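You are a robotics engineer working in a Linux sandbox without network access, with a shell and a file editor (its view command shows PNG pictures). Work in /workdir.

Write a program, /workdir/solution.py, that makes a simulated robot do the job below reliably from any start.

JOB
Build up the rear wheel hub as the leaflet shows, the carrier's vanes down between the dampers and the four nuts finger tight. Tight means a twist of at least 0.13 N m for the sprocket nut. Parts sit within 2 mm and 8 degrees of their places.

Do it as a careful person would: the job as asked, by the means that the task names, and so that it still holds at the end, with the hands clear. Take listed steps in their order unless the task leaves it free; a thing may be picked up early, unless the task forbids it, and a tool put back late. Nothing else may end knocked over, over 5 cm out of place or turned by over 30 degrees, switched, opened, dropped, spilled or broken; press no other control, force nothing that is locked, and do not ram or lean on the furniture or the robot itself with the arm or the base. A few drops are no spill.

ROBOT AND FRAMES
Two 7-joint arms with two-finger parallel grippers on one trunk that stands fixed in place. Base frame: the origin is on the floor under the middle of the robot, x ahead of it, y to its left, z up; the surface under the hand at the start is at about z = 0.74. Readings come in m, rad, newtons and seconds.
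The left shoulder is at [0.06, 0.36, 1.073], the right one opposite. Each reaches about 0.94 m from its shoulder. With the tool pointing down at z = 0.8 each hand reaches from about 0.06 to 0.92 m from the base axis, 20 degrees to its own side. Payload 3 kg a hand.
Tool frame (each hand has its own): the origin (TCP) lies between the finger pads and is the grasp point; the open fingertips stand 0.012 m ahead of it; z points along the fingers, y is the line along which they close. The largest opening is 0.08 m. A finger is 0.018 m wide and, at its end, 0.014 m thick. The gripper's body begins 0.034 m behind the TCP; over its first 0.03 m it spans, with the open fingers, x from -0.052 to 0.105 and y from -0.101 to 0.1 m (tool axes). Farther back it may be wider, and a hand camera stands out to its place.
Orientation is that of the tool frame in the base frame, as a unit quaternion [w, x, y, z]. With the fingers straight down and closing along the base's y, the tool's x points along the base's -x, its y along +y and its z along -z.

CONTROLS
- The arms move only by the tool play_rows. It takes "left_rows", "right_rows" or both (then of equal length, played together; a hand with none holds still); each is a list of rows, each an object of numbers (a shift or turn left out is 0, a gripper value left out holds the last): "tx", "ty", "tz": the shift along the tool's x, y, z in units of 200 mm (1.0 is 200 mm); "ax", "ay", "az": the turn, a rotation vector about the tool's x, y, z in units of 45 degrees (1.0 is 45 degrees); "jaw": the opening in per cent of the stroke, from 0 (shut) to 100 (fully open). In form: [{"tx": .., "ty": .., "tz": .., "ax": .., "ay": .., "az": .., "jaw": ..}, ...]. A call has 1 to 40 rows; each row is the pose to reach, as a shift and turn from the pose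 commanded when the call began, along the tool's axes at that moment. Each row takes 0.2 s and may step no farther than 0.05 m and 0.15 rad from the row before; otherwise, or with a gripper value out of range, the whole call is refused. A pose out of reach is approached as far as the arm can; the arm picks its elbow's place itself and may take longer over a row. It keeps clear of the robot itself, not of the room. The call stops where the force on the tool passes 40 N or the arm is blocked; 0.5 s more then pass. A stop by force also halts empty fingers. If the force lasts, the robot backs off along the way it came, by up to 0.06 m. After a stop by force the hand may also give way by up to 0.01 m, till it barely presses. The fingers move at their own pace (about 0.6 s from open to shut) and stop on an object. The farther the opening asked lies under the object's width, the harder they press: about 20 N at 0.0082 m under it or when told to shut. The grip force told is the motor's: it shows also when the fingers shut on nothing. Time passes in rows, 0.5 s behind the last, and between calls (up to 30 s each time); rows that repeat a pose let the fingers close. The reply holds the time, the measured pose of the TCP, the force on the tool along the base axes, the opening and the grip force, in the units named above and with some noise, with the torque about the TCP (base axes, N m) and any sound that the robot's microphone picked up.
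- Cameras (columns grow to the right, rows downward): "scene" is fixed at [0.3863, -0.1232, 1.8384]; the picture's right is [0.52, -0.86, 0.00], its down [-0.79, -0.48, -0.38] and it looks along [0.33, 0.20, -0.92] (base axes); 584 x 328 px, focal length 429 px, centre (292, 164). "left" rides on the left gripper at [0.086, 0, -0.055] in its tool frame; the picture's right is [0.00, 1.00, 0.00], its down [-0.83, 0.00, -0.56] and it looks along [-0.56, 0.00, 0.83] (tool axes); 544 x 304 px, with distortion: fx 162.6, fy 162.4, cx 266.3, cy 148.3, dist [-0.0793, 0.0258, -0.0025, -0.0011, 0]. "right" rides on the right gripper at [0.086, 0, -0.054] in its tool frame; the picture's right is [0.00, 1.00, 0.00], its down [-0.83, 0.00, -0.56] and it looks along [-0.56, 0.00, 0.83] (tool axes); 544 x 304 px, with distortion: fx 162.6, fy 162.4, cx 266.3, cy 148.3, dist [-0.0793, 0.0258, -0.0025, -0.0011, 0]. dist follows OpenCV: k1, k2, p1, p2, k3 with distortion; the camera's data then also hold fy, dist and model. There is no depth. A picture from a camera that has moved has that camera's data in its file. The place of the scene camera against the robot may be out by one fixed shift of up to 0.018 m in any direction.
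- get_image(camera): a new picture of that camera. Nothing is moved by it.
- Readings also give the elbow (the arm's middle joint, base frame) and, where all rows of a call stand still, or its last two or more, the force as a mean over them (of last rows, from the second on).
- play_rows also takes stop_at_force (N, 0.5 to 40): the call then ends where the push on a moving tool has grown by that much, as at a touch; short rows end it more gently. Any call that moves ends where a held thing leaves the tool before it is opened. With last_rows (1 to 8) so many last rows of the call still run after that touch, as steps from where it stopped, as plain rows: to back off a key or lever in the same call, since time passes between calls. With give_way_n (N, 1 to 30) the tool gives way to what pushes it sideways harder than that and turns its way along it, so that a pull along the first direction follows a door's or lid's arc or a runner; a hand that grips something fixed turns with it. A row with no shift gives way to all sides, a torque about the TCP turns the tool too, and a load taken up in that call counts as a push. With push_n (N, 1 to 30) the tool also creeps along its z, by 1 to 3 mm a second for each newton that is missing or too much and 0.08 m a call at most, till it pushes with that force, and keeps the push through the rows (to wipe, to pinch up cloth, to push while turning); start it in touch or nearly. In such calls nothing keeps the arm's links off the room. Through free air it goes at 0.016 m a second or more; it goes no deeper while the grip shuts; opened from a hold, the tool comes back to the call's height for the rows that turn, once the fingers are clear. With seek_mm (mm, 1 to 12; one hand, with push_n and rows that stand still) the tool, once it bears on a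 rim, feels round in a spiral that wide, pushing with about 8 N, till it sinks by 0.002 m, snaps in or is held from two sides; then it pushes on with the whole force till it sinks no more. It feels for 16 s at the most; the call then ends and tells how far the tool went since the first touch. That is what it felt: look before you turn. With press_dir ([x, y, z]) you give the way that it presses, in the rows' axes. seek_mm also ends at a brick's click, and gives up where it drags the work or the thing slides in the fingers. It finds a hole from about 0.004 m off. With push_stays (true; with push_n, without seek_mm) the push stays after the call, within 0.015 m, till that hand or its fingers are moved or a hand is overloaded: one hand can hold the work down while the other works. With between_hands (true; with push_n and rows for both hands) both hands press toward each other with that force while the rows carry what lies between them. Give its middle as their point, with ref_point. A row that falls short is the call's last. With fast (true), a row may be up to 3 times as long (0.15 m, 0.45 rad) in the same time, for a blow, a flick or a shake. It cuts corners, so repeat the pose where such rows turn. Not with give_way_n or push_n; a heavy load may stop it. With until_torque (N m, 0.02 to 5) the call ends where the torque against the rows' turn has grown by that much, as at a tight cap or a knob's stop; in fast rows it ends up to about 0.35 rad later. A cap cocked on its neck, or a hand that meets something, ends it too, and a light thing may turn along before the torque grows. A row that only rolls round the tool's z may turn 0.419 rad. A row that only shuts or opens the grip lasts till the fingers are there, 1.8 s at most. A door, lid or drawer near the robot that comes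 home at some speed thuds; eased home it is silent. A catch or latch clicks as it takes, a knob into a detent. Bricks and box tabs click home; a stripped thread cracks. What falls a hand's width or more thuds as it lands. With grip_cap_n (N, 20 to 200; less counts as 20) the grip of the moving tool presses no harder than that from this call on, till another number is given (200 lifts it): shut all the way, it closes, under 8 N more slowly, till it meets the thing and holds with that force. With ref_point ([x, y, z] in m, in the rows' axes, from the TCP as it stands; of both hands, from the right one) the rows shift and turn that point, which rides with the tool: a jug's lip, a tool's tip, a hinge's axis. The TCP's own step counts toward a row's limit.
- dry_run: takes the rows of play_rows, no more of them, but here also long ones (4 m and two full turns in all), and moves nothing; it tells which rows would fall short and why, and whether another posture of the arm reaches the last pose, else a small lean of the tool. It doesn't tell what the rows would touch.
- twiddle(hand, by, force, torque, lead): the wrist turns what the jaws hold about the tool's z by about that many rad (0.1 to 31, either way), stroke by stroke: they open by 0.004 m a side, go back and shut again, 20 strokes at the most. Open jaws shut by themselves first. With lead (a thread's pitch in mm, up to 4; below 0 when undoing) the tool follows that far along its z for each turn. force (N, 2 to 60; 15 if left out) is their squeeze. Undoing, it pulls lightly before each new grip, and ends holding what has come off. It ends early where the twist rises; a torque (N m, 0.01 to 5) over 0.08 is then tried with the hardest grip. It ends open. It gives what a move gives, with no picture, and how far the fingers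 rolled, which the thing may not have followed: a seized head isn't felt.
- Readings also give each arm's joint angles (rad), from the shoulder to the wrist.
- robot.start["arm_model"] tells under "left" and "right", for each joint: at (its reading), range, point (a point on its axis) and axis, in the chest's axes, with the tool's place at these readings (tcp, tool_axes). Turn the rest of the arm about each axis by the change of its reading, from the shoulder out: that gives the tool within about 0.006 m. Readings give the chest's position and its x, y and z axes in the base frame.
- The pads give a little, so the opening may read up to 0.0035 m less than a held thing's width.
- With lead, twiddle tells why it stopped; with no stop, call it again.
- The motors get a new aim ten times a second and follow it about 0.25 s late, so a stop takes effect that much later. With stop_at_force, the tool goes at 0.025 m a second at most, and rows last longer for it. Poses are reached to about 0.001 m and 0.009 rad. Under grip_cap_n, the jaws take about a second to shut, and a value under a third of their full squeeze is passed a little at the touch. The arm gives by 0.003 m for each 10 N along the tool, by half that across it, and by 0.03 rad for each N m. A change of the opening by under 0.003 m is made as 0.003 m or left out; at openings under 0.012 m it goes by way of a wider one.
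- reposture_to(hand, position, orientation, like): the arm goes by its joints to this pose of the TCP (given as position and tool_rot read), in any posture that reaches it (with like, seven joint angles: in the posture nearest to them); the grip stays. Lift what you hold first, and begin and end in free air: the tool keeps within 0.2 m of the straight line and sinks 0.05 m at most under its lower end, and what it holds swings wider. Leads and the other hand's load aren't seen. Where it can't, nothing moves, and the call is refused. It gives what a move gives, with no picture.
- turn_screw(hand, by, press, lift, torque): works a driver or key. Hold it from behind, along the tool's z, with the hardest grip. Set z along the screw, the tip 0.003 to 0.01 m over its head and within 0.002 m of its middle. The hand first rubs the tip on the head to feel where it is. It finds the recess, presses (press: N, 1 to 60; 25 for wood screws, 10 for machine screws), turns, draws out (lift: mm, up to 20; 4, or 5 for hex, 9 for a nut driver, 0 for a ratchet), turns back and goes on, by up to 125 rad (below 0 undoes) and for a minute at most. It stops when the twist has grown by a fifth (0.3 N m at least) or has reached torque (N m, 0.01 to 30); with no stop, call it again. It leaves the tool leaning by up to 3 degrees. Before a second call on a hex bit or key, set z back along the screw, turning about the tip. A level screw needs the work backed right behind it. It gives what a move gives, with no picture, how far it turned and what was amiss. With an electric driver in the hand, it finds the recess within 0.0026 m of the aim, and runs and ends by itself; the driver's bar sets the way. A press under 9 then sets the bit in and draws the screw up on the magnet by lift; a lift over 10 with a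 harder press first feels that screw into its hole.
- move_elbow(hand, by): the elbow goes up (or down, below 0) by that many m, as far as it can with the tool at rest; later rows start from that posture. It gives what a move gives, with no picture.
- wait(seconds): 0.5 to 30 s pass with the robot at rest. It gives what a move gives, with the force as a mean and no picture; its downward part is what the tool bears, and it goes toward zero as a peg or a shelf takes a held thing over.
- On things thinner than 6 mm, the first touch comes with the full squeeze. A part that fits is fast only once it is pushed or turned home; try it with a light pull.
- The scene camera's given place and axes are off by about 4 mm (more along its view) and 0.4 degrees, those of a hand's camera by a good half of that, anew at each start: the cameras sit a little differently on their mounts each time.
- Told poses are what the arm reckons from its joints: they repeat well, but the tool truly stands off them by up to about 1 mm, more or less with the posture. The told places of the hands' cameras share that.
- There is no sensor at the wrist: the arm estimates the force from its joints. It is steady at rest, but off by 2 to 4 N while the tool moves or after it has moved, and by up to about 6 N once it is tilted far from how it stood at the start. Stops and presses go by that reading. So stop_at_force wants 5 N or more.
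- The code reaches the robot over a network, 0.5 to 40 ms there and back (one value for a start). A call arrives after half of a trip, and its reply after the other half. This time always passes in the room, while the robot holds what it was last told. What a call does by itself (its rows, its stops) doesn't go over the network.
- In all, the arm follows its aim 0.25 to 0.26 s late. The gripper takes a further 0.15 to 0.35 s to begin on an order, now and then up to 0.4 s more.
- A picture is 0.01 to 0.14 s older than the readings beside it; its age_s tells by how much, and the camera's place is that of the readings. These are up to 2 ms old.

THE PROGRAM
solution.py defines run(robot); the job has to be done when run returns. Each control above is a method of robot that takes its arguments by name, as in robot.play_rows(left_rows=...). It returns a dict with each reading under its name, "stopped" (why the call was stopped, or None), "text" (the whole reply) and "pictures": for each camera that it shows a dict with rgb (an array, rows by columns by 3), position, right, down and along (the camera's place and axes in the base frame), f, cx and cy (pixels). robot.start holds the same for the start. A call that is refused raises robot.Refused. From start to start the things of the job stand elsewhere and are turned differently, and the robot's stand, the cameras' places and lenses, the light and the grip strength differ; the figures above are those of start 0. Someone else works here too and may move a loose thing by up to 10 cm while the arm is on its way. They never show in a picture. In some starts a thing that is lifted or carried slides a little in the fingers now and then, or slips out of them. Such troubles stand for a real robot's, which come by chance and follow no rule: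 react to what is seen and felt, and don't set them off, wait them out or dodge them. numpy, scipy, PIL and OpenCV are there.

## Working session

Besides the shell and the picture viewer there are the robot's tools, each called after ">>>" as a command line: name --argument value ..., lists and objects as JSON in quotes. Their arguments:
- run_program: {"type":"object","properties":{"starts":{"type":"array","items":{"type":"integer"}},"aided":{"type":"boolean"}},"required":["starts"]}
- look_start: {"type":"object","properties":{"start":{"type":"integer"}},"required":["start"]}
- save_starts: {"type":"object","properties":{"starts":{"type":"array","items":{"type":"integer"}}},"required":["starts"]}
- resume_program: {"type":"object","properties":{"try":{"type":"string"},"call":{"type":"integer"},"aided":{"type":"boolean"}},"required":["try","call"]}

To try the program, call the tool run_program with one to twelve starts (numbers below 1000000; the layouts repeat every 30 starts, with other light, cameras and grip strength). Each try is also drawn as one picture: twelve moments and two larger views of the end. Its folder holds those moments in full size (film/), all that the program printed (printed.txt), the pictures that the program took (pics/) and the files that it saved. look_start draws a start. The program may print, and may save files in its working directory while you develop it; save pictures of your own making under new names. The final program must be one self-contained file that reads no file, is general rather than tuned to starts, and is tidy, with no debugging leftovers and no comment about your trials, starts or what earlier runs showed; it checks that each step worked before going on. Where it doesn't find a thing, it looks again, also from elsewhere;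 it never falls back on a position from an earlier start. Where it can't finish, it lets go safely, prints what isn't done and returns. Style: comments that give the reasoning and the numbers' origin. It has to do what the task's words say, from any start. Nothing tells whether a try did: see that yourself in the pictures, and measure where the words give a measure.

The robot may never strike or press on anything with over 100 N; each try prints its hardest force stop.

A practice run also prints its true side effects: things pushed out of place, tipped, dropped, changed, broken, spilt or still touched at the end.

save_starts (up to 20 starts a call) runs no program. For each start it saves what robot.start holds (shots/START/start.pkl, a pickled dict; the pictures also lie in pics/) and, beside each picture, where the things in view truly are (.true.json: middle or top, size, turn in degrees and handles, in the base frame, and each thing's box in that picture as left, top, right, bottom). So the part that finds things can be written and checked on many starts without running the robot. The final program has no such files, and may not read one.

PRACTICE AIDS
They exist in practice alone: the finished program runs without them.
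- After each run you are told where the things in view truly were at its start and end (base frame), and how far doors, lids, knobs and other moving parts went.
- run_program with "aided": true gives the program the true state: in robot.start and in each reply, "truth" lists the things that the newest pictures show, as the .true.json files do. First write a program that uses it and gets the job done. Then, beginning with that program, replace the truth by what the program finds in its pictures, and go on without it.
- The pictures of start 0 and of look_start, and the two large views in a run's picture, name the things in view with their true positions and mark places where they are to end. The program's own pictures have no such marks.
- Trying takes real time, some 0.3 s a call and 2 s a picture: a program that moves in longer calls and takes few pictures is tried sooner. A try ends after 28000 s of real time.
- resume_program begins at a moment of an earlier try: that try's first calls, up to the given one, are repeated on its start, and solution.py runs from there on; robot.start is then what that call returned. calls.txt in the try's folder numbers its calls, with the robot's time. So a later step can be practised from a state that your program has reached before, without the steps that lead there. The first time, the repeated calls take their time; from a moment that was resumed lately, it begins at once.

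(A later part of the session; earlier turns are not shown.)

View /workdir/tmp/m0.png

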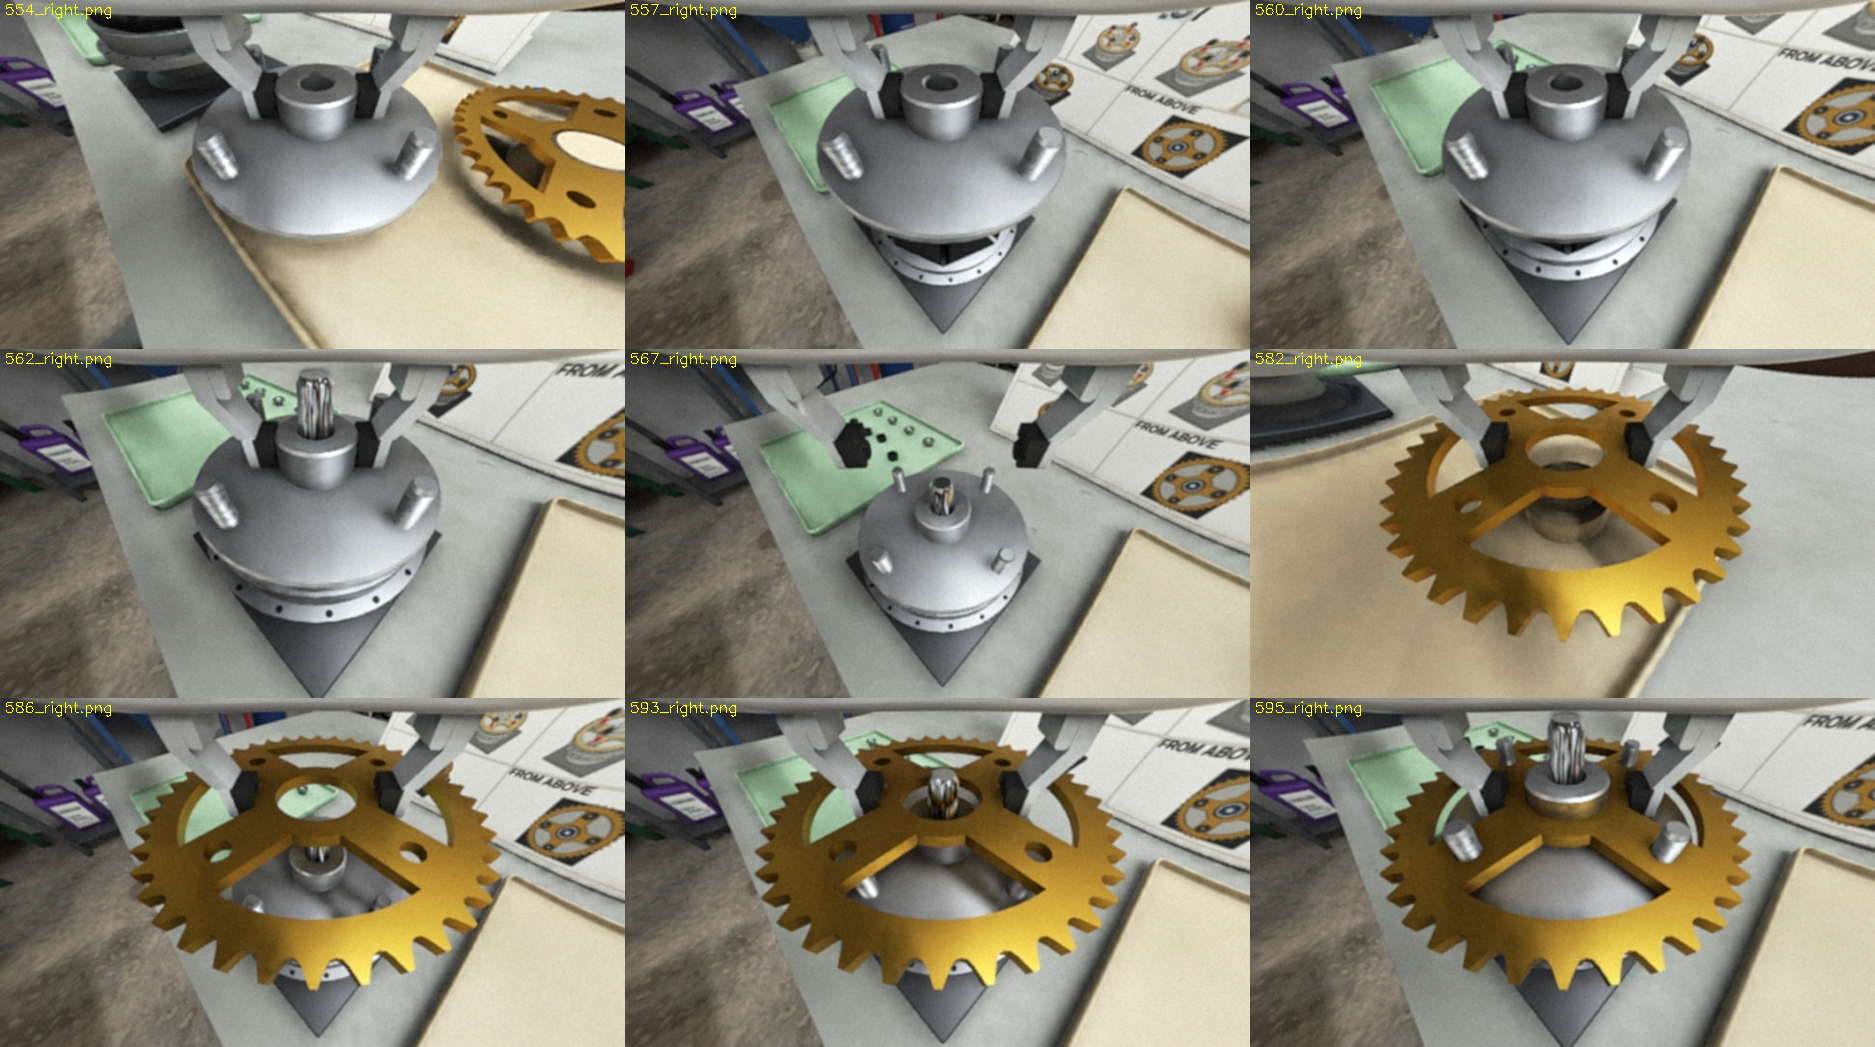

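```bash
cd /workdir; ls; ls runs exp src dev; cat build.sh; cat src/10_geom.py src/20_shapes.py
```

```text
__pycache__
build.sh
dev
exp
pics
runs
shots
solution.py
src
start0
tmp
dev:
ba.py
base0.py
base1.py
fit.py
geo2.py
geo3.py
geo_hub.py
kin.py
lib.py
mont.py
t1.py
t2.py
t3.py
t4.py
t5.py
vis.py

exp:
dev.py
e1.py
e2.py
e3.py
e4.py
e5.py
e6.py

runs:
002_start1
004_start0
005_start0
006_start0
007_start0
008_start0
009_start0
010_start0
011_start0
012_start0
013_start0
014_start0
015_start0
016_start0

src:
10_geom.py
20_shapes.py
30_vision.py
40_arm.py
#!/bin/bash
# build.sh [exp file]: solution.py = src (+ dev helpers + experiment)
cd /workdir
if [ -z "$1" ]; then cat src/*.py > solution.py; else cat src/*.py exp/dev.py "$1" > solution.py; fi
python -m py_compile solution.py && wc -l solution.py
import math

import cv2
import numpy as np
from scipy.spatial.transform import Rotation

# All lengths are in mm and all angles in degrees; poses are 4 x 4 matrices.

UP = np.array([0.0, 0.0, 1.0])


# ---------------------------------------------------------------- poses

def shift(x=0.0, y=0.0, z=0.0):
    pose = np.eye(4)
    pose[:3, 3] = x, y, z
    return pose


def turn(x=0.0, y=0.0, z=0.0):
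    """The pose that turns by this rotation vector."""
    pose = np.eye(4)
    pose[:3, :3] = Rotation.from_rotvec([x, y, z], degrees=True).as_matrix()
    return pose


def upright(position, yaw=0.0):
    return shift(*position) @ turn(z=yaw)


def inverse(pose):
    return np.linalg.inv(pose)


def carry(pose, points):
    return np.asarray(points, float) @ pose[:3, :3].T + pose[:3, 3]


def rotation_vector(pose):
    return Rotation.from_matrix(pose[:3, :3]).as_rotvec(degrees=True)


def yaw_of(pose):
    return math.degrees(math.atan2(pose[1, 0] - pose[0, 1], pose[0, 0] + pose[1, 1]))


def lean_of(pose):
    return math.degrees(math.acos(np.clip(pose[2, 2], -1, 1)))


def nudged(pose, step):
    """The pose shifted by step[:3] and turned about its own origin by step[3:]."""
    out = turn(*step[3:]) @ pose
    out[:3, 3] = pose[:3, 3] + step[:3]
    return out


def difference(pose, other):
    """The step that nudges the other pose onto this one."""
    return np.r_[pose[:3, 3] - other[:3, 3], rotation_vector(pose @ inverse(other))]


def wrapped(angle, period=360.0):
    return (angle + period / 2) % period - period / 2


def heading(angle):
    return np.array([math.cos(math.radians(angle)), math.sin(math.radians(angle)), 0.0])


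def apart(a, b):
    """Level distance between two poses."""
    return float(np.linalg.norm(a[:2, 3] - b[:2, 3]))


def unit(v):
    return v / (np.linalg.norm(v, axis=-1, keepdims=True) + 1e-12)


# ---------------------------------------------------------------- shapes
# An edge is sampled as rows of (point, direction, normal of the face on its left, normal of
# the face on its right); it is looked for where just one of the two faces is turned to the
# camera. A solid is a convex body, as rows (normal, offset); it hides what lies behind it.

def edge(a, b, left=UP, right=-UP, step=2.0, trim=0.12):
    a, b = np.array(a, float), np.array(b, float)
    count = max(1, round(np.linalg.norm(b - a) / step))
    along = trim + (1 - 2 * trim) * (np.arange(count) + 0.5) / count
    rest = np.tile(np.r_[unit(b - a), left, right], (count, 1))
    return np.hstack([a + along[:, None] * (b - a), rest])


def circle(radius, count=32, centre=(0, 0), start=0.0):
    return np.array([radius * heading(start + 360 * i / count)[:2] + centre for i in range(count)])


def spun(polygon, angle):
    return np.array(polygon, float) @ turn(z=angle)[:2, :2].T


def line(polygon, z, step=2.0):
    """A closed line on a face that looks up, seen from every side."""
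    corners = [np.r_[p, z] for p in polygon]
    return np.vstack([edge(a, b, step=step) for a, b in zip(corners, corners[1:] + corners[:1])])


def ring(radius, z, centre=(0, 0), sense=1):
    """A circle; with sense 1 the part lies inside it, with -1 outside."""
    count = int(np.clip(radius * 3, 20, 150))
    inscribed = radius / math.cos(math.pi / count)
    return line(circle(inscribed, count, centre)[::sense], z, step=99)


def body(*levels, step=2.0):
    """Outline edges and solid of a body through (polygon, z) levels, from the bottom up."""
    corners = np.array([[np.r_[p, z] for p in polygon] for polygon, z in levels])
    ahead = np.roll(corners, -1, axis=1)
    walls = unit(np.cross((ahead - corners)[:-1], corners[1:] - corners[:-1]))
    count = corners.shape[1]
    faces = np.concatenate([[np.tile(-UP, (count, 1))], walls, [np.tile(UP, (count, 1))]])
    edges = []
    for k in range(len(levels)):
        for i in range(count):
            edges.append(edge(corners[k, i], ahead[k, i], faces[k + 1, i], faces[k, i], step))
            if k:
                edges.append(edge(corners[k - 1, i], corners[k, i], faces[k, i - 1], faces[k, i], step))
    offsets = (walls * corners[:-1]).sum(-1, keepdims=True)
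    solid = np.vstack([np.concatenate([walls, offsets], -1).reshape(-1, 4),
                       np.r_[UP, levels[-1][1]], np.r_[-UP, -levels[0][1]]])
    return np.vstack(edges), solid


def block(polygon, bottom, top):
    return body((polygon, bottom), (polygon, top), step=99)[1]


def box(x0, x1, y0, y1):
    return [(x0, y0), (x1, y0), (x1, y1), (x0, y1)]


def carry_edges(pose, edges):
    out = (edges.reshape(-1, 4, 3) @ pose[:3, :3].T).reshape(-1, 12)
    out[:, :3] += pose[:3, 3]
    return out


def carry_solid(pose, solid):
    normals = solid[:, :3] @ pose[:3, :3].T
    return np.column_stack([normals, solid[:, 3] + normals @ pose[:3, 3]])


def fourfold(edges):
    return np.vstack([carry_edges(turn(z=90 * k), np.vstack(edges)) for k in range(4)])


class Shape:
    """What a part looks like. Its origin lies on its axis, in its top face.

    tone: the mix of red, green and blue in which it is brighter than all around it, or None
    for bare metal, whose edges may go either way. period: the turn after which it looks the same.
    """

    def __init__(self, name, edges, solids, radius, height, tone=None, period=0):
        self.name, self.edges, self.solids = name, np.vstack(edges), solids
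        self.radius, self.height, self.tone, self.period = radius, height, tone, period

    def solids_at(self, pose):
        return [carry_solid(pose, solid) for solid in self.solids]


DARK, GOLD, RED, BLUE = (-0.33, -0.34, -0.33), (0.6, 0.3, -0.9), (0.8, -0.8, 0), (-0.7, 0, 0.7)

# The measures below were taken from hand-camera pictures of the parts from many sides.
AXLE_TOP = 59.0         # over the hub's top face
POCKET_RADIUS = 44.0    # middle between a pocket's inner and outer wall
POCKET_DEPTH = 15.0
BORE_DEPTH = 7.0
STUD_RADIUS = 54.1
STUD_HEIGHT = 21.7      # over the carrier's disc
BOSS_HEIGHT = 19.1


def hub_shape(inner=29.7, outer=58.4, rib=2.3, rim=66.5, flange=74.6, ledge=15.0, low=9.0, floor=14.6, bore=17.5, seat=6.9):
    """Eight pockets between two octagons, parted by four tall ribs (along x and y) and four low ones."""
    cos, sin = math.cos(math.pi / 8), math.sin(math.pi / 8)
    quarter = []
    for side in (1, -1):
        for z in (0, -floor):
            ends = [((wall - rib * sin) / cos, side * rib, z) for wall in (inner, outer)]
            quarter.append(edge(*ends))
            for wall, end in zip((inner, outer), ends):
                quarter.append(edge(end, wall / cos * heading(45 * side) + z * UP))
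        for z in (-low, -floor):
            quarter.append(carry_edges(turn(z=45), edge((34, side * rib, z), (58, side * rib, z))))
    edges = [fourfold(quarter), ring(bore, 0), ring(bore, -seat), ring(rim, 0), ring(flange, -ledge)]
    solids = [block(circle(flange), -21, -max(ledge, floor)), block(circle(9, 12), -15, AXLE_TOP + 2)]
    for k in range(8):
        outside = [r * heading(a)[:2] for r, a in ((outer / cos, 0), (rim, 0), (rim, 22.5), (rim, 45), (outer / cos, 45))]
        inside = [r * heading(a)[:2] for r, a in ((bore, 0), (inner / cos, 0), (inner / cos, 45), (bore, 45))]
        solids += [block(spun(outside, 45 * k), -15, 0), block(spun(inside, 45 * k), -15, 0),
                   block(spun(box(30, 64, -rib, rib), 45 * k), -15, -low * (k % 2))]
    return Shape('hub', edges, solids, flange, 67.0, period=90)


def damper_shape(length=27.6, narrow=16.0, wide=39.1, wall=22.4, bevel=2.3, inset=1.7):
    """A wedge with its wide side toward +x, chamfered at the top and a little at the foot."""
    def wedge(less):
        x, near, far = length / 2 - less, narrow / 2 - 0.67 * less, wide / 2 - 1.5 * less
        return [(-x, -near), (x, -far), (x, far), (-x, near)]
    edges, solid = body((wedge(0), -wall), (wedge(0), -bevel), (wedge(inset), 0))
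    return Shape('damper', [edges], [solid], 24.0, 24.0, DARK, 360)


def nut_shape(flats=16.9, height=10.9, bore=5.05):
    """17 mm across the flats, which face +y and -y."""
    hexagon = circle(flats / 2 / math.cos(math.pi / 6), 6)
    edges, solid = body((hexagon, -height), (hexagon, 0))
    return Shape('nut', [edges, ring(bore, 0)], [solid], 9.8, 11.0, period=60)


def washer_shape(radius=10.7, bore=5.45):
    return Shape('washer', [ring(radius, 0), ring(bore, 0)], [block(circle(11), -2.5, 0)], 11.0, 2.5)


def bearing_shape(outer=14.8, inner=9.95):
    """The races mirror what is around them; only the red seal has dependable edges."""
    edges = [ring(outer, 0), ring(inner, 0, sense=-1)]
    return Shape('bearing', edges, [block(circle(17.5), -14, 0)], 17.5, 14.0, RED)


def collar_shape(radius=12.5, height=14.0, bore=7.8):
    edges, solid = body((circle(radius), -height), (circle(radius), 0), step=2.6)
    return Shape('collar', [edges], [solid], 13.0, 14.0, BLUE)


def carrier_shape(disc=66.1, boss=20.0, rise=19.1, bore=7.9, stud=4.8, reach=54.15, tall=20.7):
    """Its origin lies in the top of the disc; the studs stand along x and y, the vanes between."""
    edges = [ring(disc, 0), ring(boss, 0), ring(boss, rise), ring(bore, rise)]
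    solids = [block(circle(disc, 60), -8, 0)]
    posts = [(boss, rise, (0, 0))] + [(stud, tall, reach * heading(90 * k)[:2]) for k in range(4)]
    for radius, height, centre in posts:
        outline, solid = body((circle(radius, 24, centre), 0), (circle(radius, 24, centre), height))
        edges.append(outline[abs(outline[:, 5]) > 0.5])
        solids.append(solid)
    edges += [ring(stud, tall, centre) for _, _, centre in posts[1:]]
    return Shape('carrier', edges, solids, 67.0, 24.0, period=90)


def sprocket_shape(spoke=13.65, inner=31.1, outer=65.7, hole=5.05, reach=54.1, bore=20.4):
    """Four spokes along x and y, each with a stud hole, and four windows between them.

    The walls of these openings are gold too, so only those rims count that hide their wall.
    """
    def rim(corners):
        corners = [np.r_[p, 0] for p in corners]
        return np.vstack([edge(a, b, UP, np.cross(unit(b - a), UP)) for a, b in zip(corners, corners[1:] + corners[:1])])
    near, far = (math.degrees(math.asin(spoke / r)) for r in (inner, outer))
    window = [inner * heading(a)[:2] for a in np.linspace(near, 90 - near, 7)]
    window += [outer * heading(a)[:2] for a in np.linspace(90 - far, far, 30)]
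    edges = [fourfold([rim(window), rim(circle(hole, 20, (reach, 0))[::-1])]), rim(circle(bore, 60)[::-1])]
    solids = [block(outline, -6, 0) for outline in (circle(inner), box(-70, 70, -spoke, spoke), box(-spoke, spoke, -70, 70))]
    return Shape('sprocket', edges, solids, 84.5, 6.0, GOLD, 90)


HUB, DAMPER, NUT, WASHER = hub_shape(), damper_shape(), nut_shape(), washer_shape()
BEARING, COLLAR, CARRIER, SPROCKET = bearing_shape(), collar_shape(), carrier_shape(), sprocket_shape()
```

```bash
cd /workdir; cat src/30_vision.py src/40_arm.py
```

```text
# ---------------------------------------------------------------- pictures

HAND_ROWS = 18      # the last rows of a hand camera's picture show the hand's own body
EDGE_FULL = 12.0    # grey levels per pixel from which an edge counts in full
EDGE_FAINT = 3.0    # ... and under which it is taken for grain


class View:
    """One picture of a hand camera, with the camera's pose and the solids that the hand puts in the way."""

    def __init__(self, picture, pose, blinds):
        self.pose, self.blinds = pose, blinds
        self.lens = picture['f'], picture['fy'], picture['cx'], picture['cy']
        self.distortion = picture['dist']
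        self.image = cv2.GaussianBlur(picture['rgb'].astype(np.float32), (0, 0), 0.5)

    def project(self, points):
        local = (points - self.pose[:3, 3]) @ self.pose[:3, :3]
        depth = np.maximum(local[..., 2], 1e-3)
        x, y = local[..., 0] / depth, local[..., 1] / depth
        k1, k2, p1, p2, k3 = self.distortion
        r2 = np.minimum(x * x + y * y, 6)   # the polynomial folds back beyond the picture's corners
        gain = 1 + r2 * (k1 + r2 * (k2 + r2 * k3))
        fx, fy, cx, cy = self.lens
        return np.stack([cx + fx * (x * gain + 2 * p1 * x * y + p2 * (r2 + 2 * x * x)),
                         cy + fy * (y * gain + p1 * (r2 + 2 * y * y) + 2 * p2 * x * y)], -1)

    def shows(self, pixels):
        height, width = self.image.shape[:2]
        return ((pixels > 3) & (pixels < (width - 4, height - HAND_ROWS))).all(-1)

    def sample(self, pixels, tone=None):
        """Colours (or the one tone) at a 2-d array of pixels."""
        pixels = np.clip(pixels, -9, 9999).astype(np.float32)
        colours = cv2.remap(self.image, pixels[..., 0], pixels[..., 1], cv2.INTER_CUBIC, borderMode=cv2.BORDER_REPLICATE)
        return colours if tone is None else colours @ np.float32(tone)[:, None]

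    def hidden(self, points, solids):
        """Which points have a solid between them and the camera. Solids are shrunk so as not to hide their own edges."""
        out = np.zeros(len(points), bool)
        sight = self.pose[:3, 3] - points
        for solid in [*solids, *self.blinds]:
            rate = sight @ solid[:, :3].T
            at = (solid[:, 3] - 0.4 - points @ solid[:, :3].T) / np.where(rate == 0, 1e-9, rate)
            out |= np.where(rate < 0, at, 0).max(1).clip(0) < np.where(rate >= 0, at, 1).min(1).clip(max=1)
        return out

    def edges_of(self, shape, pose, others=()):
        """Points of the shape's visible edges, and there the picture's direction into the part."""
        edges = carry_edges(pose, shape.edges)
        sight = self.pose[:3, 3] - edges[:, :3]
        left, right = (sight * edges[:, 6:9]).sum(1), (sight * edges[:, 9:]).sum(1)
        keep = (left * right <= 0) & self.shows(self.project(edges[:, :3]))
        keep[keep] = ~self.hidden(edges[keep, :3], [*shape.solids_at(pose), *others])
        points = edges[keep, :3]
        along = unit(self.project(points + 0.1 * edges[keep, 3:6]) - self.project(points))
        return points, np.sign(left[keep, None]) * along[:, ::-1] * (1, -1)

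    def slope(self, profiles, tone):
        """Edge strength along profiles of colours that were sampled half a pixel apart."""
        rise = profiles[:, 2:] - profiles[:, :-2]
        return np.linalg.norm(rise, axis=-1) / math.sqrt(3) if tone is None else rise[..., 0]

    def nearest_edges(self, points, inward, tone, reach):
        """For each point, how many pixels inward the picture has an edge, and how strong it is."""
        steps = np.arange(-int(2 * reach) - 2, int(2 * reach) + 3) / 2
        pixels = self.project(points)[:, None] + steps[:, None] * inward[:, None]
        along = 0.7 * inward[:, None, ::-1] * (1, -1)
        slope = self.slope(sum(self.sample(pixels + k * along, tone) for k in (-1, 0, 1)) / 3, tone)
        before, here, after, steps = slope[:, :-2], slope[:, 1:-1], slope[:, 2:], steps[2:-2]
        merit = ((here >= before) & (here > after)) * np.sqrt(here.clip(0)) * np.exp(-0.8 * (steps / reach) ** 2)
        best = np.arange(len(points)), merit.argmax(1)
        bend = np.minimum(before[best] - 2 * here[best] + after[best], -1e-6)
        between = np.clip(0.25 * (before[best] - after[best]) / bend, -0.25, 0.25)
        return steps[best[1]] + between, here[best] * (merit[best] > 0)


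def edge_equations(view, shape, pose, others, reach):
    """Weighted equations 'motion of the points x gradient = offset found' for one view of a shape."""
    points, inward = view.edges_of(shape, pose, others)
    if not len(points):
        return points, points, np.zeros(0), np.zeros(0, bool)
    offset, strength = view.nearest_edges(points, inward, shape.tone, reach)
    pixels = view.project(points)
    gradient = np.stack([((view.project(points + 0.1 * axis) - pixels) * inward).sum(1) * 10 for axis in np.eye(3)], 1)
    clear = strength > EDGE_FAINT
    weight = np.sqrt(clear * np.minimum(strength / EDGE_FULL, 1) / (1 + (offset / (0.25 * reach)) ** 2))
    weight /= 0.7       # pixels; neighbouring points err together, so each counts for less than its own scatter
    return points, gradient * weight[:, None], offset * weight, clear & (abs(offset) < 0.7)


def motion_rows(points, gradient, about):
    return np.hstack([gradient, np.radians(np.cross(points - about, gradient))])


def refine(shape, pose, views, slack, others=(), expected=None, reaches=(3, 2.5, 2, 2, 1.5, 1.5, 1.2, 1.2)):
    """Fits the shape's edges to the pictures. Returns the pose and the share of its edges that were found.

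    slack: how far the pose may plausibly lie from the expected one (x, y, z, and about x, y, z).
    """
    expected = pose if expected is None else expected
    stiffness = np.diag(1 / np.array(slack, float) ** 2)
    for reach in reaches:
        normal, pull, found = stiffness.copy(), stiffness @ difference(expected, pose), []
        for view in views:
            points, gradient, offset, hits = edge_equations(view, shape, pose, others, reach)
            rows = motion_rows(points, gradient, pose[:3, 3])
            normal += rows.T @ rows
            pull += rows.T @ offset
            found.append(hits)
        pose = nudged(pose, np.linalg.solve(normal, pull))
    found = np.concatenate(found)
    return pose, found.sum() / max(len(found), 20)


def search(shape, pose, views, span, turns=(0,), others=()):
    """The best of a grid of poses: shifted in the level by up to span, and turned by each of the turns."""
    distance = min(np.linalg.norm(view.pose[:3, 3] - pose[:3, 3]) for view in views)
    pitch = max(1.3 * distance / views[0].lens[0], span / 25)      # a little over a pixel
    steps = np.arange(-int(span / pitch), int(span / pitch) + 1) * pitch
    shifts = np.array([(x, y, 0) for x in steps for y in steps])
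    best, best_score = pose, -1.0
    for angle in turns:
        turned, score, count = nudged(pose, [0, 0, 0, 0, 0, angle]), np.zeros(len(shifts)), 0
        for view in views:
            points, inward = view.edges_of(shape, turned, others)
            every = 1 + len(points) // 200
            points, inward = points[::every], inward[::every]
            if len(points):
                pixels = view.project(points + shifts[:, None])
                sides = [view.sample(pixels + k * inward, shape.tone).reshape(pixels[..., 0].size, -1) for k in (-0.7, 0, 0.7)]
                slope = view.slope(np.stack(sides, 1), shape.tone).reshape(pixels.shape[:2])
                score += np.tanh(slope / (2 * EDGE_FULL)).sum(1)
                count += len(points)
        score /= max(count, 20)
        if score.max() > best_score:
            best, best_score = shift(*shifts[score.argmax()]) @ turned, score.max()
    return best


# ---------------------------------------------------------------- arms

DOWN = np.diag([-1.0, 1.0, -1.0, 1.0])      # fingers down, closing along y, camera on the robot's side
TIP = 12.0          # the fingertips stand this far ahead of the TCP
STROKE = 80.0


def tool_at(position, yaw, tilt=0.0):
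    """A tool pose. The tilt is about the closing line and swings the fingers away from the camera's side."""
    return upright(position, yaw) @ turn(y=-tilt) @ DOWN


def tool_yaw(pose):
    return math.degrees(math.atan2(-pose[0, 1], pose[1, 1]))


class Arm:
    """One arm with its gripper and its camera."""

    def __init__(self, robot, side):
        self.robot, self.side = robot, side
        self.sign = 1 if side == 'left' else -1
        self.shoulder = np.array([60.0, 360.0 * self.sign, 1073.0])
        self.read(robot.start)
        self.aim, self.aim_doubt = self.tool.copy(), 1.0
        self.told_mount = inverse(self.tool) @ self.camera_pose(robot.start['pictures'][side])
        self.mount = self.told_mount.copy()

    def read(self, reply):
        value = lambda name: np.array(reply[f'{self.side}_{name}'], float)
        self.tool = shift(*1000 * value('position'))
        self.tool[:3, :3] = Rotation.from_quat(np.roll(value('tool_rot'), -1)).as_matrix()
        self.force, self.opening = value('force'), 1000 * float(value('opening'))
        self.joints = np.degrees(value('joint angles'))
        self.reply = reply

    @staticmethod
    def camera_pose(picture):
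        pose = shift(*1000 * np.array(picture['position']))
        axes = np.column_stack([picture['right'], picture['down'], picture['along']])
        pose[:3, :3] = Rotation.from_matrix(axes).as_matrix()
        return pose

    def look(self):
        picture = self.robot.get_image(camera=self.side)['pictures'][self.side]
        tool = self.camera_pose(picture) @ inverse(self.told_mount)     # its axes are told more finely than the tool's
        tool[:3, 3] = self.tool[:3, 3]
        half = self.opening / 2
        fingers = [block(box(-11, 11, half - 2, half + 30), -40, TIP + 1), block(box(-11, 11, -half - 30, 2 - half), -40, TIP + 1)]
        view = View(picture, tool @ self.mount, [carry_solid(tool, finger) for finger in fingers])
        view.tool = tool
        return view

    def bearing_to(self, position):
        return math.degrees(math.atan2(position[1] - self.shoulder[1], position[0] - self.shoulder[0]))

    def roll(self, pose):
        """How far the last joint would be from the middle of its range (which spans 164 degrees either way)."""
        return wrapped(tool_yaw(pose) - self.bearing_to(pose[:3, 3]) + 45 * self.sign)

    def stretch(self, pose):
        """Distance from shoulder to wrist, which lies 207 behind the TCP and 88 to the side. The arm is straight at 719."""
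        arm = pose[:3, 3] - 207 * pose[:3, 2] - self.shoulder
        along = arm @ pose[:3, 2]
        return math.hypot(along, math.sqrt(arm @ arm - along ** 2) - 88)

    def play(self, poses, jaw=None, **options):
        """One call through these poses. Returns why it was stopped, or None."""
        rows = []
        for pose in poses:
            step = inverse(self.aim) @ pose
            row = dict(zip(('tx', 'ty', 'tz', 'ax', 'ay', 'az'), map(float, [*step[:3, 3] / 200, *rotation_vector(step) / 45])))
            rows.append(row if jaw is None else {**row, 'jaw': float(np.clip(100 * jaw / STROKE, 0, 100))})
        self.read(self.robot.play_rows(**{self.side + '_rows': rows}, **options))
        self.aim_doubt += (0.003 * np.linalg.norm(poses[-1][:3, 3] - self.aim[:3, 3])) ** 2 + 0.01
        self.aim = poses[-1].copy()
        if self.reply['stopped'] or 'push_n' in options or 'give_way_n' in options:
            self.lose_aim()
        return self.reply['stopped']

    def lose_aim(self):
        """After a stop or a press the commanded pose lies off the measured one by what the arm gives."""
        along = self.tool[:3, 2]
        self.aim, self.aim_doubt = shift(*0.35 * along * max(0.0, -self.force @ along)) @ self.tool, 2.0

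    def correct_aim(self):
        """Rows count from the commanded pose, which isn't told. In free air the tool stands within
        about 0.5 of it, so the reading corrects the running estimate."""
        miss = difference(self.tool, self.aim)
        gain = 1.0 if np.linalg.norm(miss[:3]) > 5 else self.aim_doubt / (self.aim_doubt + 0.25)
        self.aim, self.aim_doubt = nudged(self.aim, gain * miss), self.aim_doubt * (1 - gain)

    def path(self, start, target, pace):
        """Poses on the straight way to the target, with the wrist turning the way round that its range allows."""
        first, last = tool_yaw(start), tool_yaw(target)
        spin = wrapped(last - first)
        if abs(spin) > 20:
            whole = self.roll(target) - self.roll(start) + self.bearing_to(target[:3, 3]) - self.bearing_to(start[:3, 3])
            spin += 360 * round((whole - spin) / 360)
        leaning = turn(z=-first) @ start
        swing = rotation_vector(turn(z=-last) @ target @ inverse(leaning))
        way = target[:3, 3] - start[:3, 3]
        count = max(1, math.ceil(np.linalg.norm(way) / pace), math.ceil(math.hypot(spin, *swing) / 8))
        poses = []
        for share in np.arange(1, count + 1) / count:
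            poses.append(turn(z=first + share * spin) @ turn(*share * swing) @ leaning)
            poses[-1][:3, 3] = start[:3, 3] + share * way
        return poses

    def go(self, *targets, pace=40.0, rest=1, jaw=None, free=True, **options):
        """Moves through the targets, at pace mm a row. free: nothing is touched at the end."""
        poses = [self.aim]
        for target in targets:
            poses += self.path(poses[-1], target, pace)
        poses = poses[1:] + [poses[-1]] * rest
        while poses:
            count = 1      # a rotation vector tells turns of under 180 degrees only
            while count < min(40, len(poses)) and np.linalg.norm(rotation_vector(inverse(self.aim) @ poses[count])) < 165:
                count += 1
            stopped = self.play(poses[:count], jaw, **options)
            if stopped:
                return stopped
            poses = poses[count:]
        if free and rest:
            self.correct_aim()
        return None

    def home_in(self, target, within=0.3, tries=5):
        """The joints move in steps of about a millimetre at the tool, so it takes some tries to stand right on a pose."""
        for _ in range(tries):
            miss = difference(target, self.tool)
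            if np.linalg.norm(miss[:2]) < within and abs(miss[2]) < 1 and np.linalg.norm(miss[3:]) < 0.5:
                return
            self.go(nudged(self.aim, miss), rest=0)

    def rise(self, height, **options):
        return self.go(shift(z=height) @ self.aim, **options)

    def set_jaw(self, opening, **options):
        return self.play([self.aim], opening, **options)

    def press(self, force, seconds, **options):
        """Creeps along the fingers till the tool pushes with this force."""
        return self.play([self.aim] * round(seconds / 0.2), push_n=force, **options)


def fit_mount(arm, views, hub):
    """Finds how the camera truly sits on the hand, from views of the hub all round. Returns the hub's pose.

    Each view alone puts the hub somewhere else; the mount is what makes them agree.
    """
    normal = np.diag(1 / np.array([20, 20, 20, 1, 1, 10, 2, 2, 2, 0.3, 0.3, 0.3]) ** 2)
    pull = np.zeros(12)
    for view in views:
        seen, _ = refine(HUB, search(HUB, hub, [view], 7, range(-4, 5, 2)), [view], (10, 10, 10, 1, 1, 10))
        points, gradient, offset, _ = edge_equations(view, HUB, seen, (), 1.2)
        part = motion_rows(points, gradient, seen[:3, 3])
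        camera = -motion_rows(points, gradient, view.pose[:3, 3]) @ np.kron(np.eye(2), view.tool[:3, :3])
        rows = np.hstack([part, camera])
        normal += rows.T @ rows
        pull += rows.T @ (offset + part @ difference(seen, hub))
    step = np.linalg.solve(normal, pull)
    arm.mount = nudged(arm.mount, step[6:])
    for view in views:
        view.pose = view.tool @ arm.mount
    return nudged(hub, step[:6])
```

```bash
cd /workdir; cat exp/dev.py exp/e6.py dev/lib.py; tail -5 runs/016_start0/calls.txt
```

```text
# ======== development helpers
import pickle, os
LOG = []
_look, _play = Arm.look, Arm.play
def fmt(T): return '%s yaw %.2f lean %s' % (np.round(T[:3, 3], 2), yaw_of(T), np.round(np.degrees(T[:2, 2]), 2))
def look(self, tag=''):
    v = _look(self)
    LOG.append(dict(tag=tag, side=self.side, pose=v.pose.copy(), tool=v.tool.copy(), blinds=v.blinds, lens=v.lens, dist=v.distortion, image=v.image.round().astype(np.uint8), opening=self.opening))
    v.index = len(LOG) - 1
    return v
def play(self, poses, jaw=None, **o):
    s = _play(self, poses, jaw, **o)
    r = self.reply
    extra = [l for l in r['text'].split('\n') if not l.startswith(('left', 'right', 'chest', 'clock', 'stopped in'))]
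    print('  %s t%.1f n%d' % (self.side[0], r['clock'], len(poses)), np.round(self.tool[:3, 3], 1), 'y%.1f' % tool_yaw(self.tool), 'err', np.round(self.tool[:3, 3] - poses[-1][:3, 3], 1), np.round(rotation_vector(self.tool @ inverse(poses[-1])), 1), 'F', self.force, 'op %.1f/%.0f' % (self.opening, r[self.side + '_grasp_force']), o or '', (s or '')[:110], extra or '')
    return s
Arm.look, Arm.play = look, play
def keep(name, obj): pickle.dump(obj, open(name + '.pkl', 'wb'))
def fetch(run, name): return pickle.load(open('/workdir/runs/%s/%s.pkl' % (run, name), 'rb'))
def truth(robot, side, name):
    return [t for t in robot.get_image(camera=side).get('truth', []) if name in t['name']]
def run(robot):
    for side in ('left', 'right'):
        if side not in robot.start.get('pictures', {}):
            robot.start.setdefault('pictures', {})[side] = robot.get_image(camera=side)['pictures'][side]
    try:
        body_(robot)
    finally:
        keep('log', LOG)
def arms(robot):
    L, R = Arm(robot, 'left'), Arm(robot, 'right')
    cal = fetch('011_start0', 'cal')
    for a in (L, R):
        a.mount = a.told_mount @ cal[a.side][0]; a.hub = cal[a.side][1]
    return L, R
FLAT = (5, 5, 1.5, 0.3, 0.3, 5)
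def xpick(a, shape, pose, grasp, width, turns=(0,), high=50, cap=None, margin=12, others=()):
    g = pose @ grasp; yaw = tool_yaw(g)
    a.go(shift(*40 * heading(yaw) + high * UP) @ g, jaw=80, rest=2)
    v1 = a.look(shape.name)
    pose, q = refine(shape, search(shape, pose, [v1], 8, turns), [v1], FLAT); print('far', fmt(pose), q)
    if not shape.period: pose = upright(pose[:3, 3], yaw_of(pose))
    a.go(shift(z=25) @ upright(pose[:3, 3], yaw_of(pose)) @ grasp, jaw=min(80, width + 2 * margin), rest=2)
    v2 = a.look(shape.name)
    print('near', fmt(refine(shape, pose, [v2], FLAT)[0]))
    pose, q = refine(shape, pose, [v1, v2], FLAT); print('both', fmt(pose), q)
    pose = upright(pose[:3, 3], yaw_of(pose))
    a.go(pose @ grasp, pace=10); a.home_in(pose @ grasp)
    a.set_jaw(0, **({'grip_cap_n': cap} if cap else {}))
    held = inverse(a.tool) @ pose; print('held', fmt(DOWN @ held))
    a.rise(25, pace=10)
    return xheld(a, shape, held)
def xheld(a, shape, held):
    v = a.look(shape.name + ' held')
    T, q = refine(shape, v.tool @ held, [v], (2, 2, 2, 2, 2, 3)); print('in hand', fmt(DOWN @ inverse(v.tool) @ T), q)
    return held
def xsee(a, shape, pose, others=(), slack=(3, 3, 1, 0.3, 0.3, 2)):
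    v = a.look(shape.name)
    T, q = refine(shape, pose, [v], slack, others); print('see', shape.name, fmt(T), q)
    return T
def damper_grasp(side, flip, h=4):
    return tool_at((6.9, -2.9 * side, h), 22.5 * side + 180 * flip)
def pocket(hub, k, up=0): return hub @ turn(z=22.5 + 45 * k) @ shift(44, 0, 9.4 + up)
def body_(robot):
    L, R = arms(robot)
    hub = R.hub; placed = [s for k in range(8) for s in DAMPER.solids_at(pocket(hub, k))]
    R.go(tool_at(hub[:3, 3] + 90 * UP, 46), rest=2, jaw=80)
    hub = xsee(R, HUB, hub, placed); hub = upright(hub[:3, 3], yaw_of(hub))
    R.go(tool_at((676, -152, 900), 45))
    held = xpick(R, CARRIER, upright((676, -152, 768), 0), tool_at((0, 0, 15), 45), 40, turns=range(-4, 5, 2), high=60)
    def over(z): return hub @ shift(z=z) @ inverse(held)
    R.rise(115); R.go(over(59 + 24.3 + 8), rest=2)
    xheld(R, CARRIER, held)
    R.go(over(59 + 12), pace=5); R.home_in(over(59 + 12))
    R.go(over(45), pace=4, stop_at_force=8); R.look()
    R.go(over(16), pace=3, stop_at_force=8); R.look()
    R.press(12, 1.2); print('disc', (R.tool @ held)[2, 3] - hub[2, 3])
    R.set_jaw(56); R.rise(60, jaw=56); R.set_jaw(80)
    car = xsee(R, CARRIER, hub @ shift(z=17.4), slack=(2, 2, 3, 1, 1, 3)); car = upright(car[:3, 3], yaw_of(car))
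    print(truth(robot, 'right', 'carrier'))
    R.rise(20); R.go(tool_at((805, -284, 900), 45))
    held = xpick(R, SPROCKET, upright((805, -284, 770), 0), tool_at((0, 0, 3), 45), 62, turns=range(-4, 5, 2), high=60)
    def over(z): return car @ shift(z=z) @ inverse(held)
    R.rise(115); R.go(over(65), rest=2)
    xheld(R, SPROCKET, held)
    R.go(over(31), pace=8, stop_at_force=8); R.home_in(over(31)); R.look()
    R.go(over(10), pace=2, stop_at_force=8); R.look()
    R.set_jaw(72); R.rise(60, jaw=72); R.set_jaw(80)
    spr = xsee(R, SPROCKET, car @ shift(z=6), slack=(2, 2, 3, 1, 1, 3))
    print(truth(robot, 'right', 'sprocket'))
import glob, pickle, sys, json
for f in sorted(glob.glob('/workdir/src/[1-4]*.py')): exec(compile(open(f).read(), f, 'exec'))
def qR(q): return Rotation.from_quat([q[1], q[2], q[3], q[0]]).as_matrix()
def oldview(e, mount=np.zeros(6)):
    p = e['pic']; T = np.eye(4); C = np.stack([p['right'], p['down'], p['along']], 1)
    T[:3, :3] = Rotation.from_matrix(C).as_matrix(); T[:3, 3] = p['position'] * 1000
    T = T @ shift(*mount[:3]) @ turn(*mount[3:])
    h = e['cam']; tool = np.eye(4); tool[:3, :3] = qR(e['last'][h + '_tool_rot']); tool[:3, 3] = np.array(e['last'][h + '_position']) * 1000
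    w = e['last'][h + '_opening'] * 500
    bl = [carry_solid(tool, block(box(-11, 11, *sorted((s * (w - 2), s * (w + 30)))), -40, 13)) for s in (1, -1)]
    v = View(p, T, bl); v.rgb = p['rgb']; return v
def draw(v, shape, pose, others=(), size=500, zoom=None, text=''):
    P, n = v.edges_of(shape, pose, others)
    uv = v.project(P) if len(P) else v.project(pose[None, :3, 3])
    c = (uv.min(0) + uv.max(0)) / 2
    s = zoom or min(10, size / (1.25 * max((uv.max(0) - uv.min(0)).max(), 1)))
    M = np.float32([[-s, 0, c[0] * s + size / 2], [0, -s, c[1] * s + size / 2]])
    im = cv2.warpAffine(np.clip(v.image, 0, 255).astype(np.uint8), M, (size, size), flags=cv2.INTER_CUBIC)
    if len(P):
        off, st = v.nearest_edges(P, n, shape.tone, 1.2)
        for p, o, t in zip(uv, off, st):
            q = (M[:, :2] @ p + M[:, 2]) * 16
            cv2.circle(im, (int(q[0]), int(q[1])), 18, (0, 255, 255) if abs(o) < 0.7 and t > 3 else (255, 0, 255), -1, cv2.LINE_AA, 4)
    cv2.putText(im, text, (4, 16), 0, 0.5, (255, 255, 0), 1)
    return im
def tile(ims, cols):
    ims = list(ims)
    while len(ims) % cols: ims.append(np.zeros_like(ims[0]))
    return np.vstack([np.hstack(ims[i:i + cols]) for i in range(0, len(ims), cols)])
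def show(f, im): cv2.imwrite(f, im[:, :, ::-1])
def fmt(T): return '%s yaw %.2f lean %s' % (np.round(T[:3, 3], 2), yaw_of(T), np.round(np.degrees(T[:2, 2]), 2))
def logview(e):
    v = View.__new__(View); v.pose, v.blinds, v.lens, v.distortion, v.image, v.tool = e['pose'].copy(), e['blinds'], e['lens'], e['dist'], e['image'].astype(np.float32), e['tool']
    return v
def getlog(run): return pickle.load(open(glob.glob('/workdir/runs/%s*/log.pkl' % run)[0], 'rb'))
539 650.3 s play_rows
540 651.4 s play_rows
541 652.4 s play_rows
542 652.4 s get_image
543 652.5 s get_image
```

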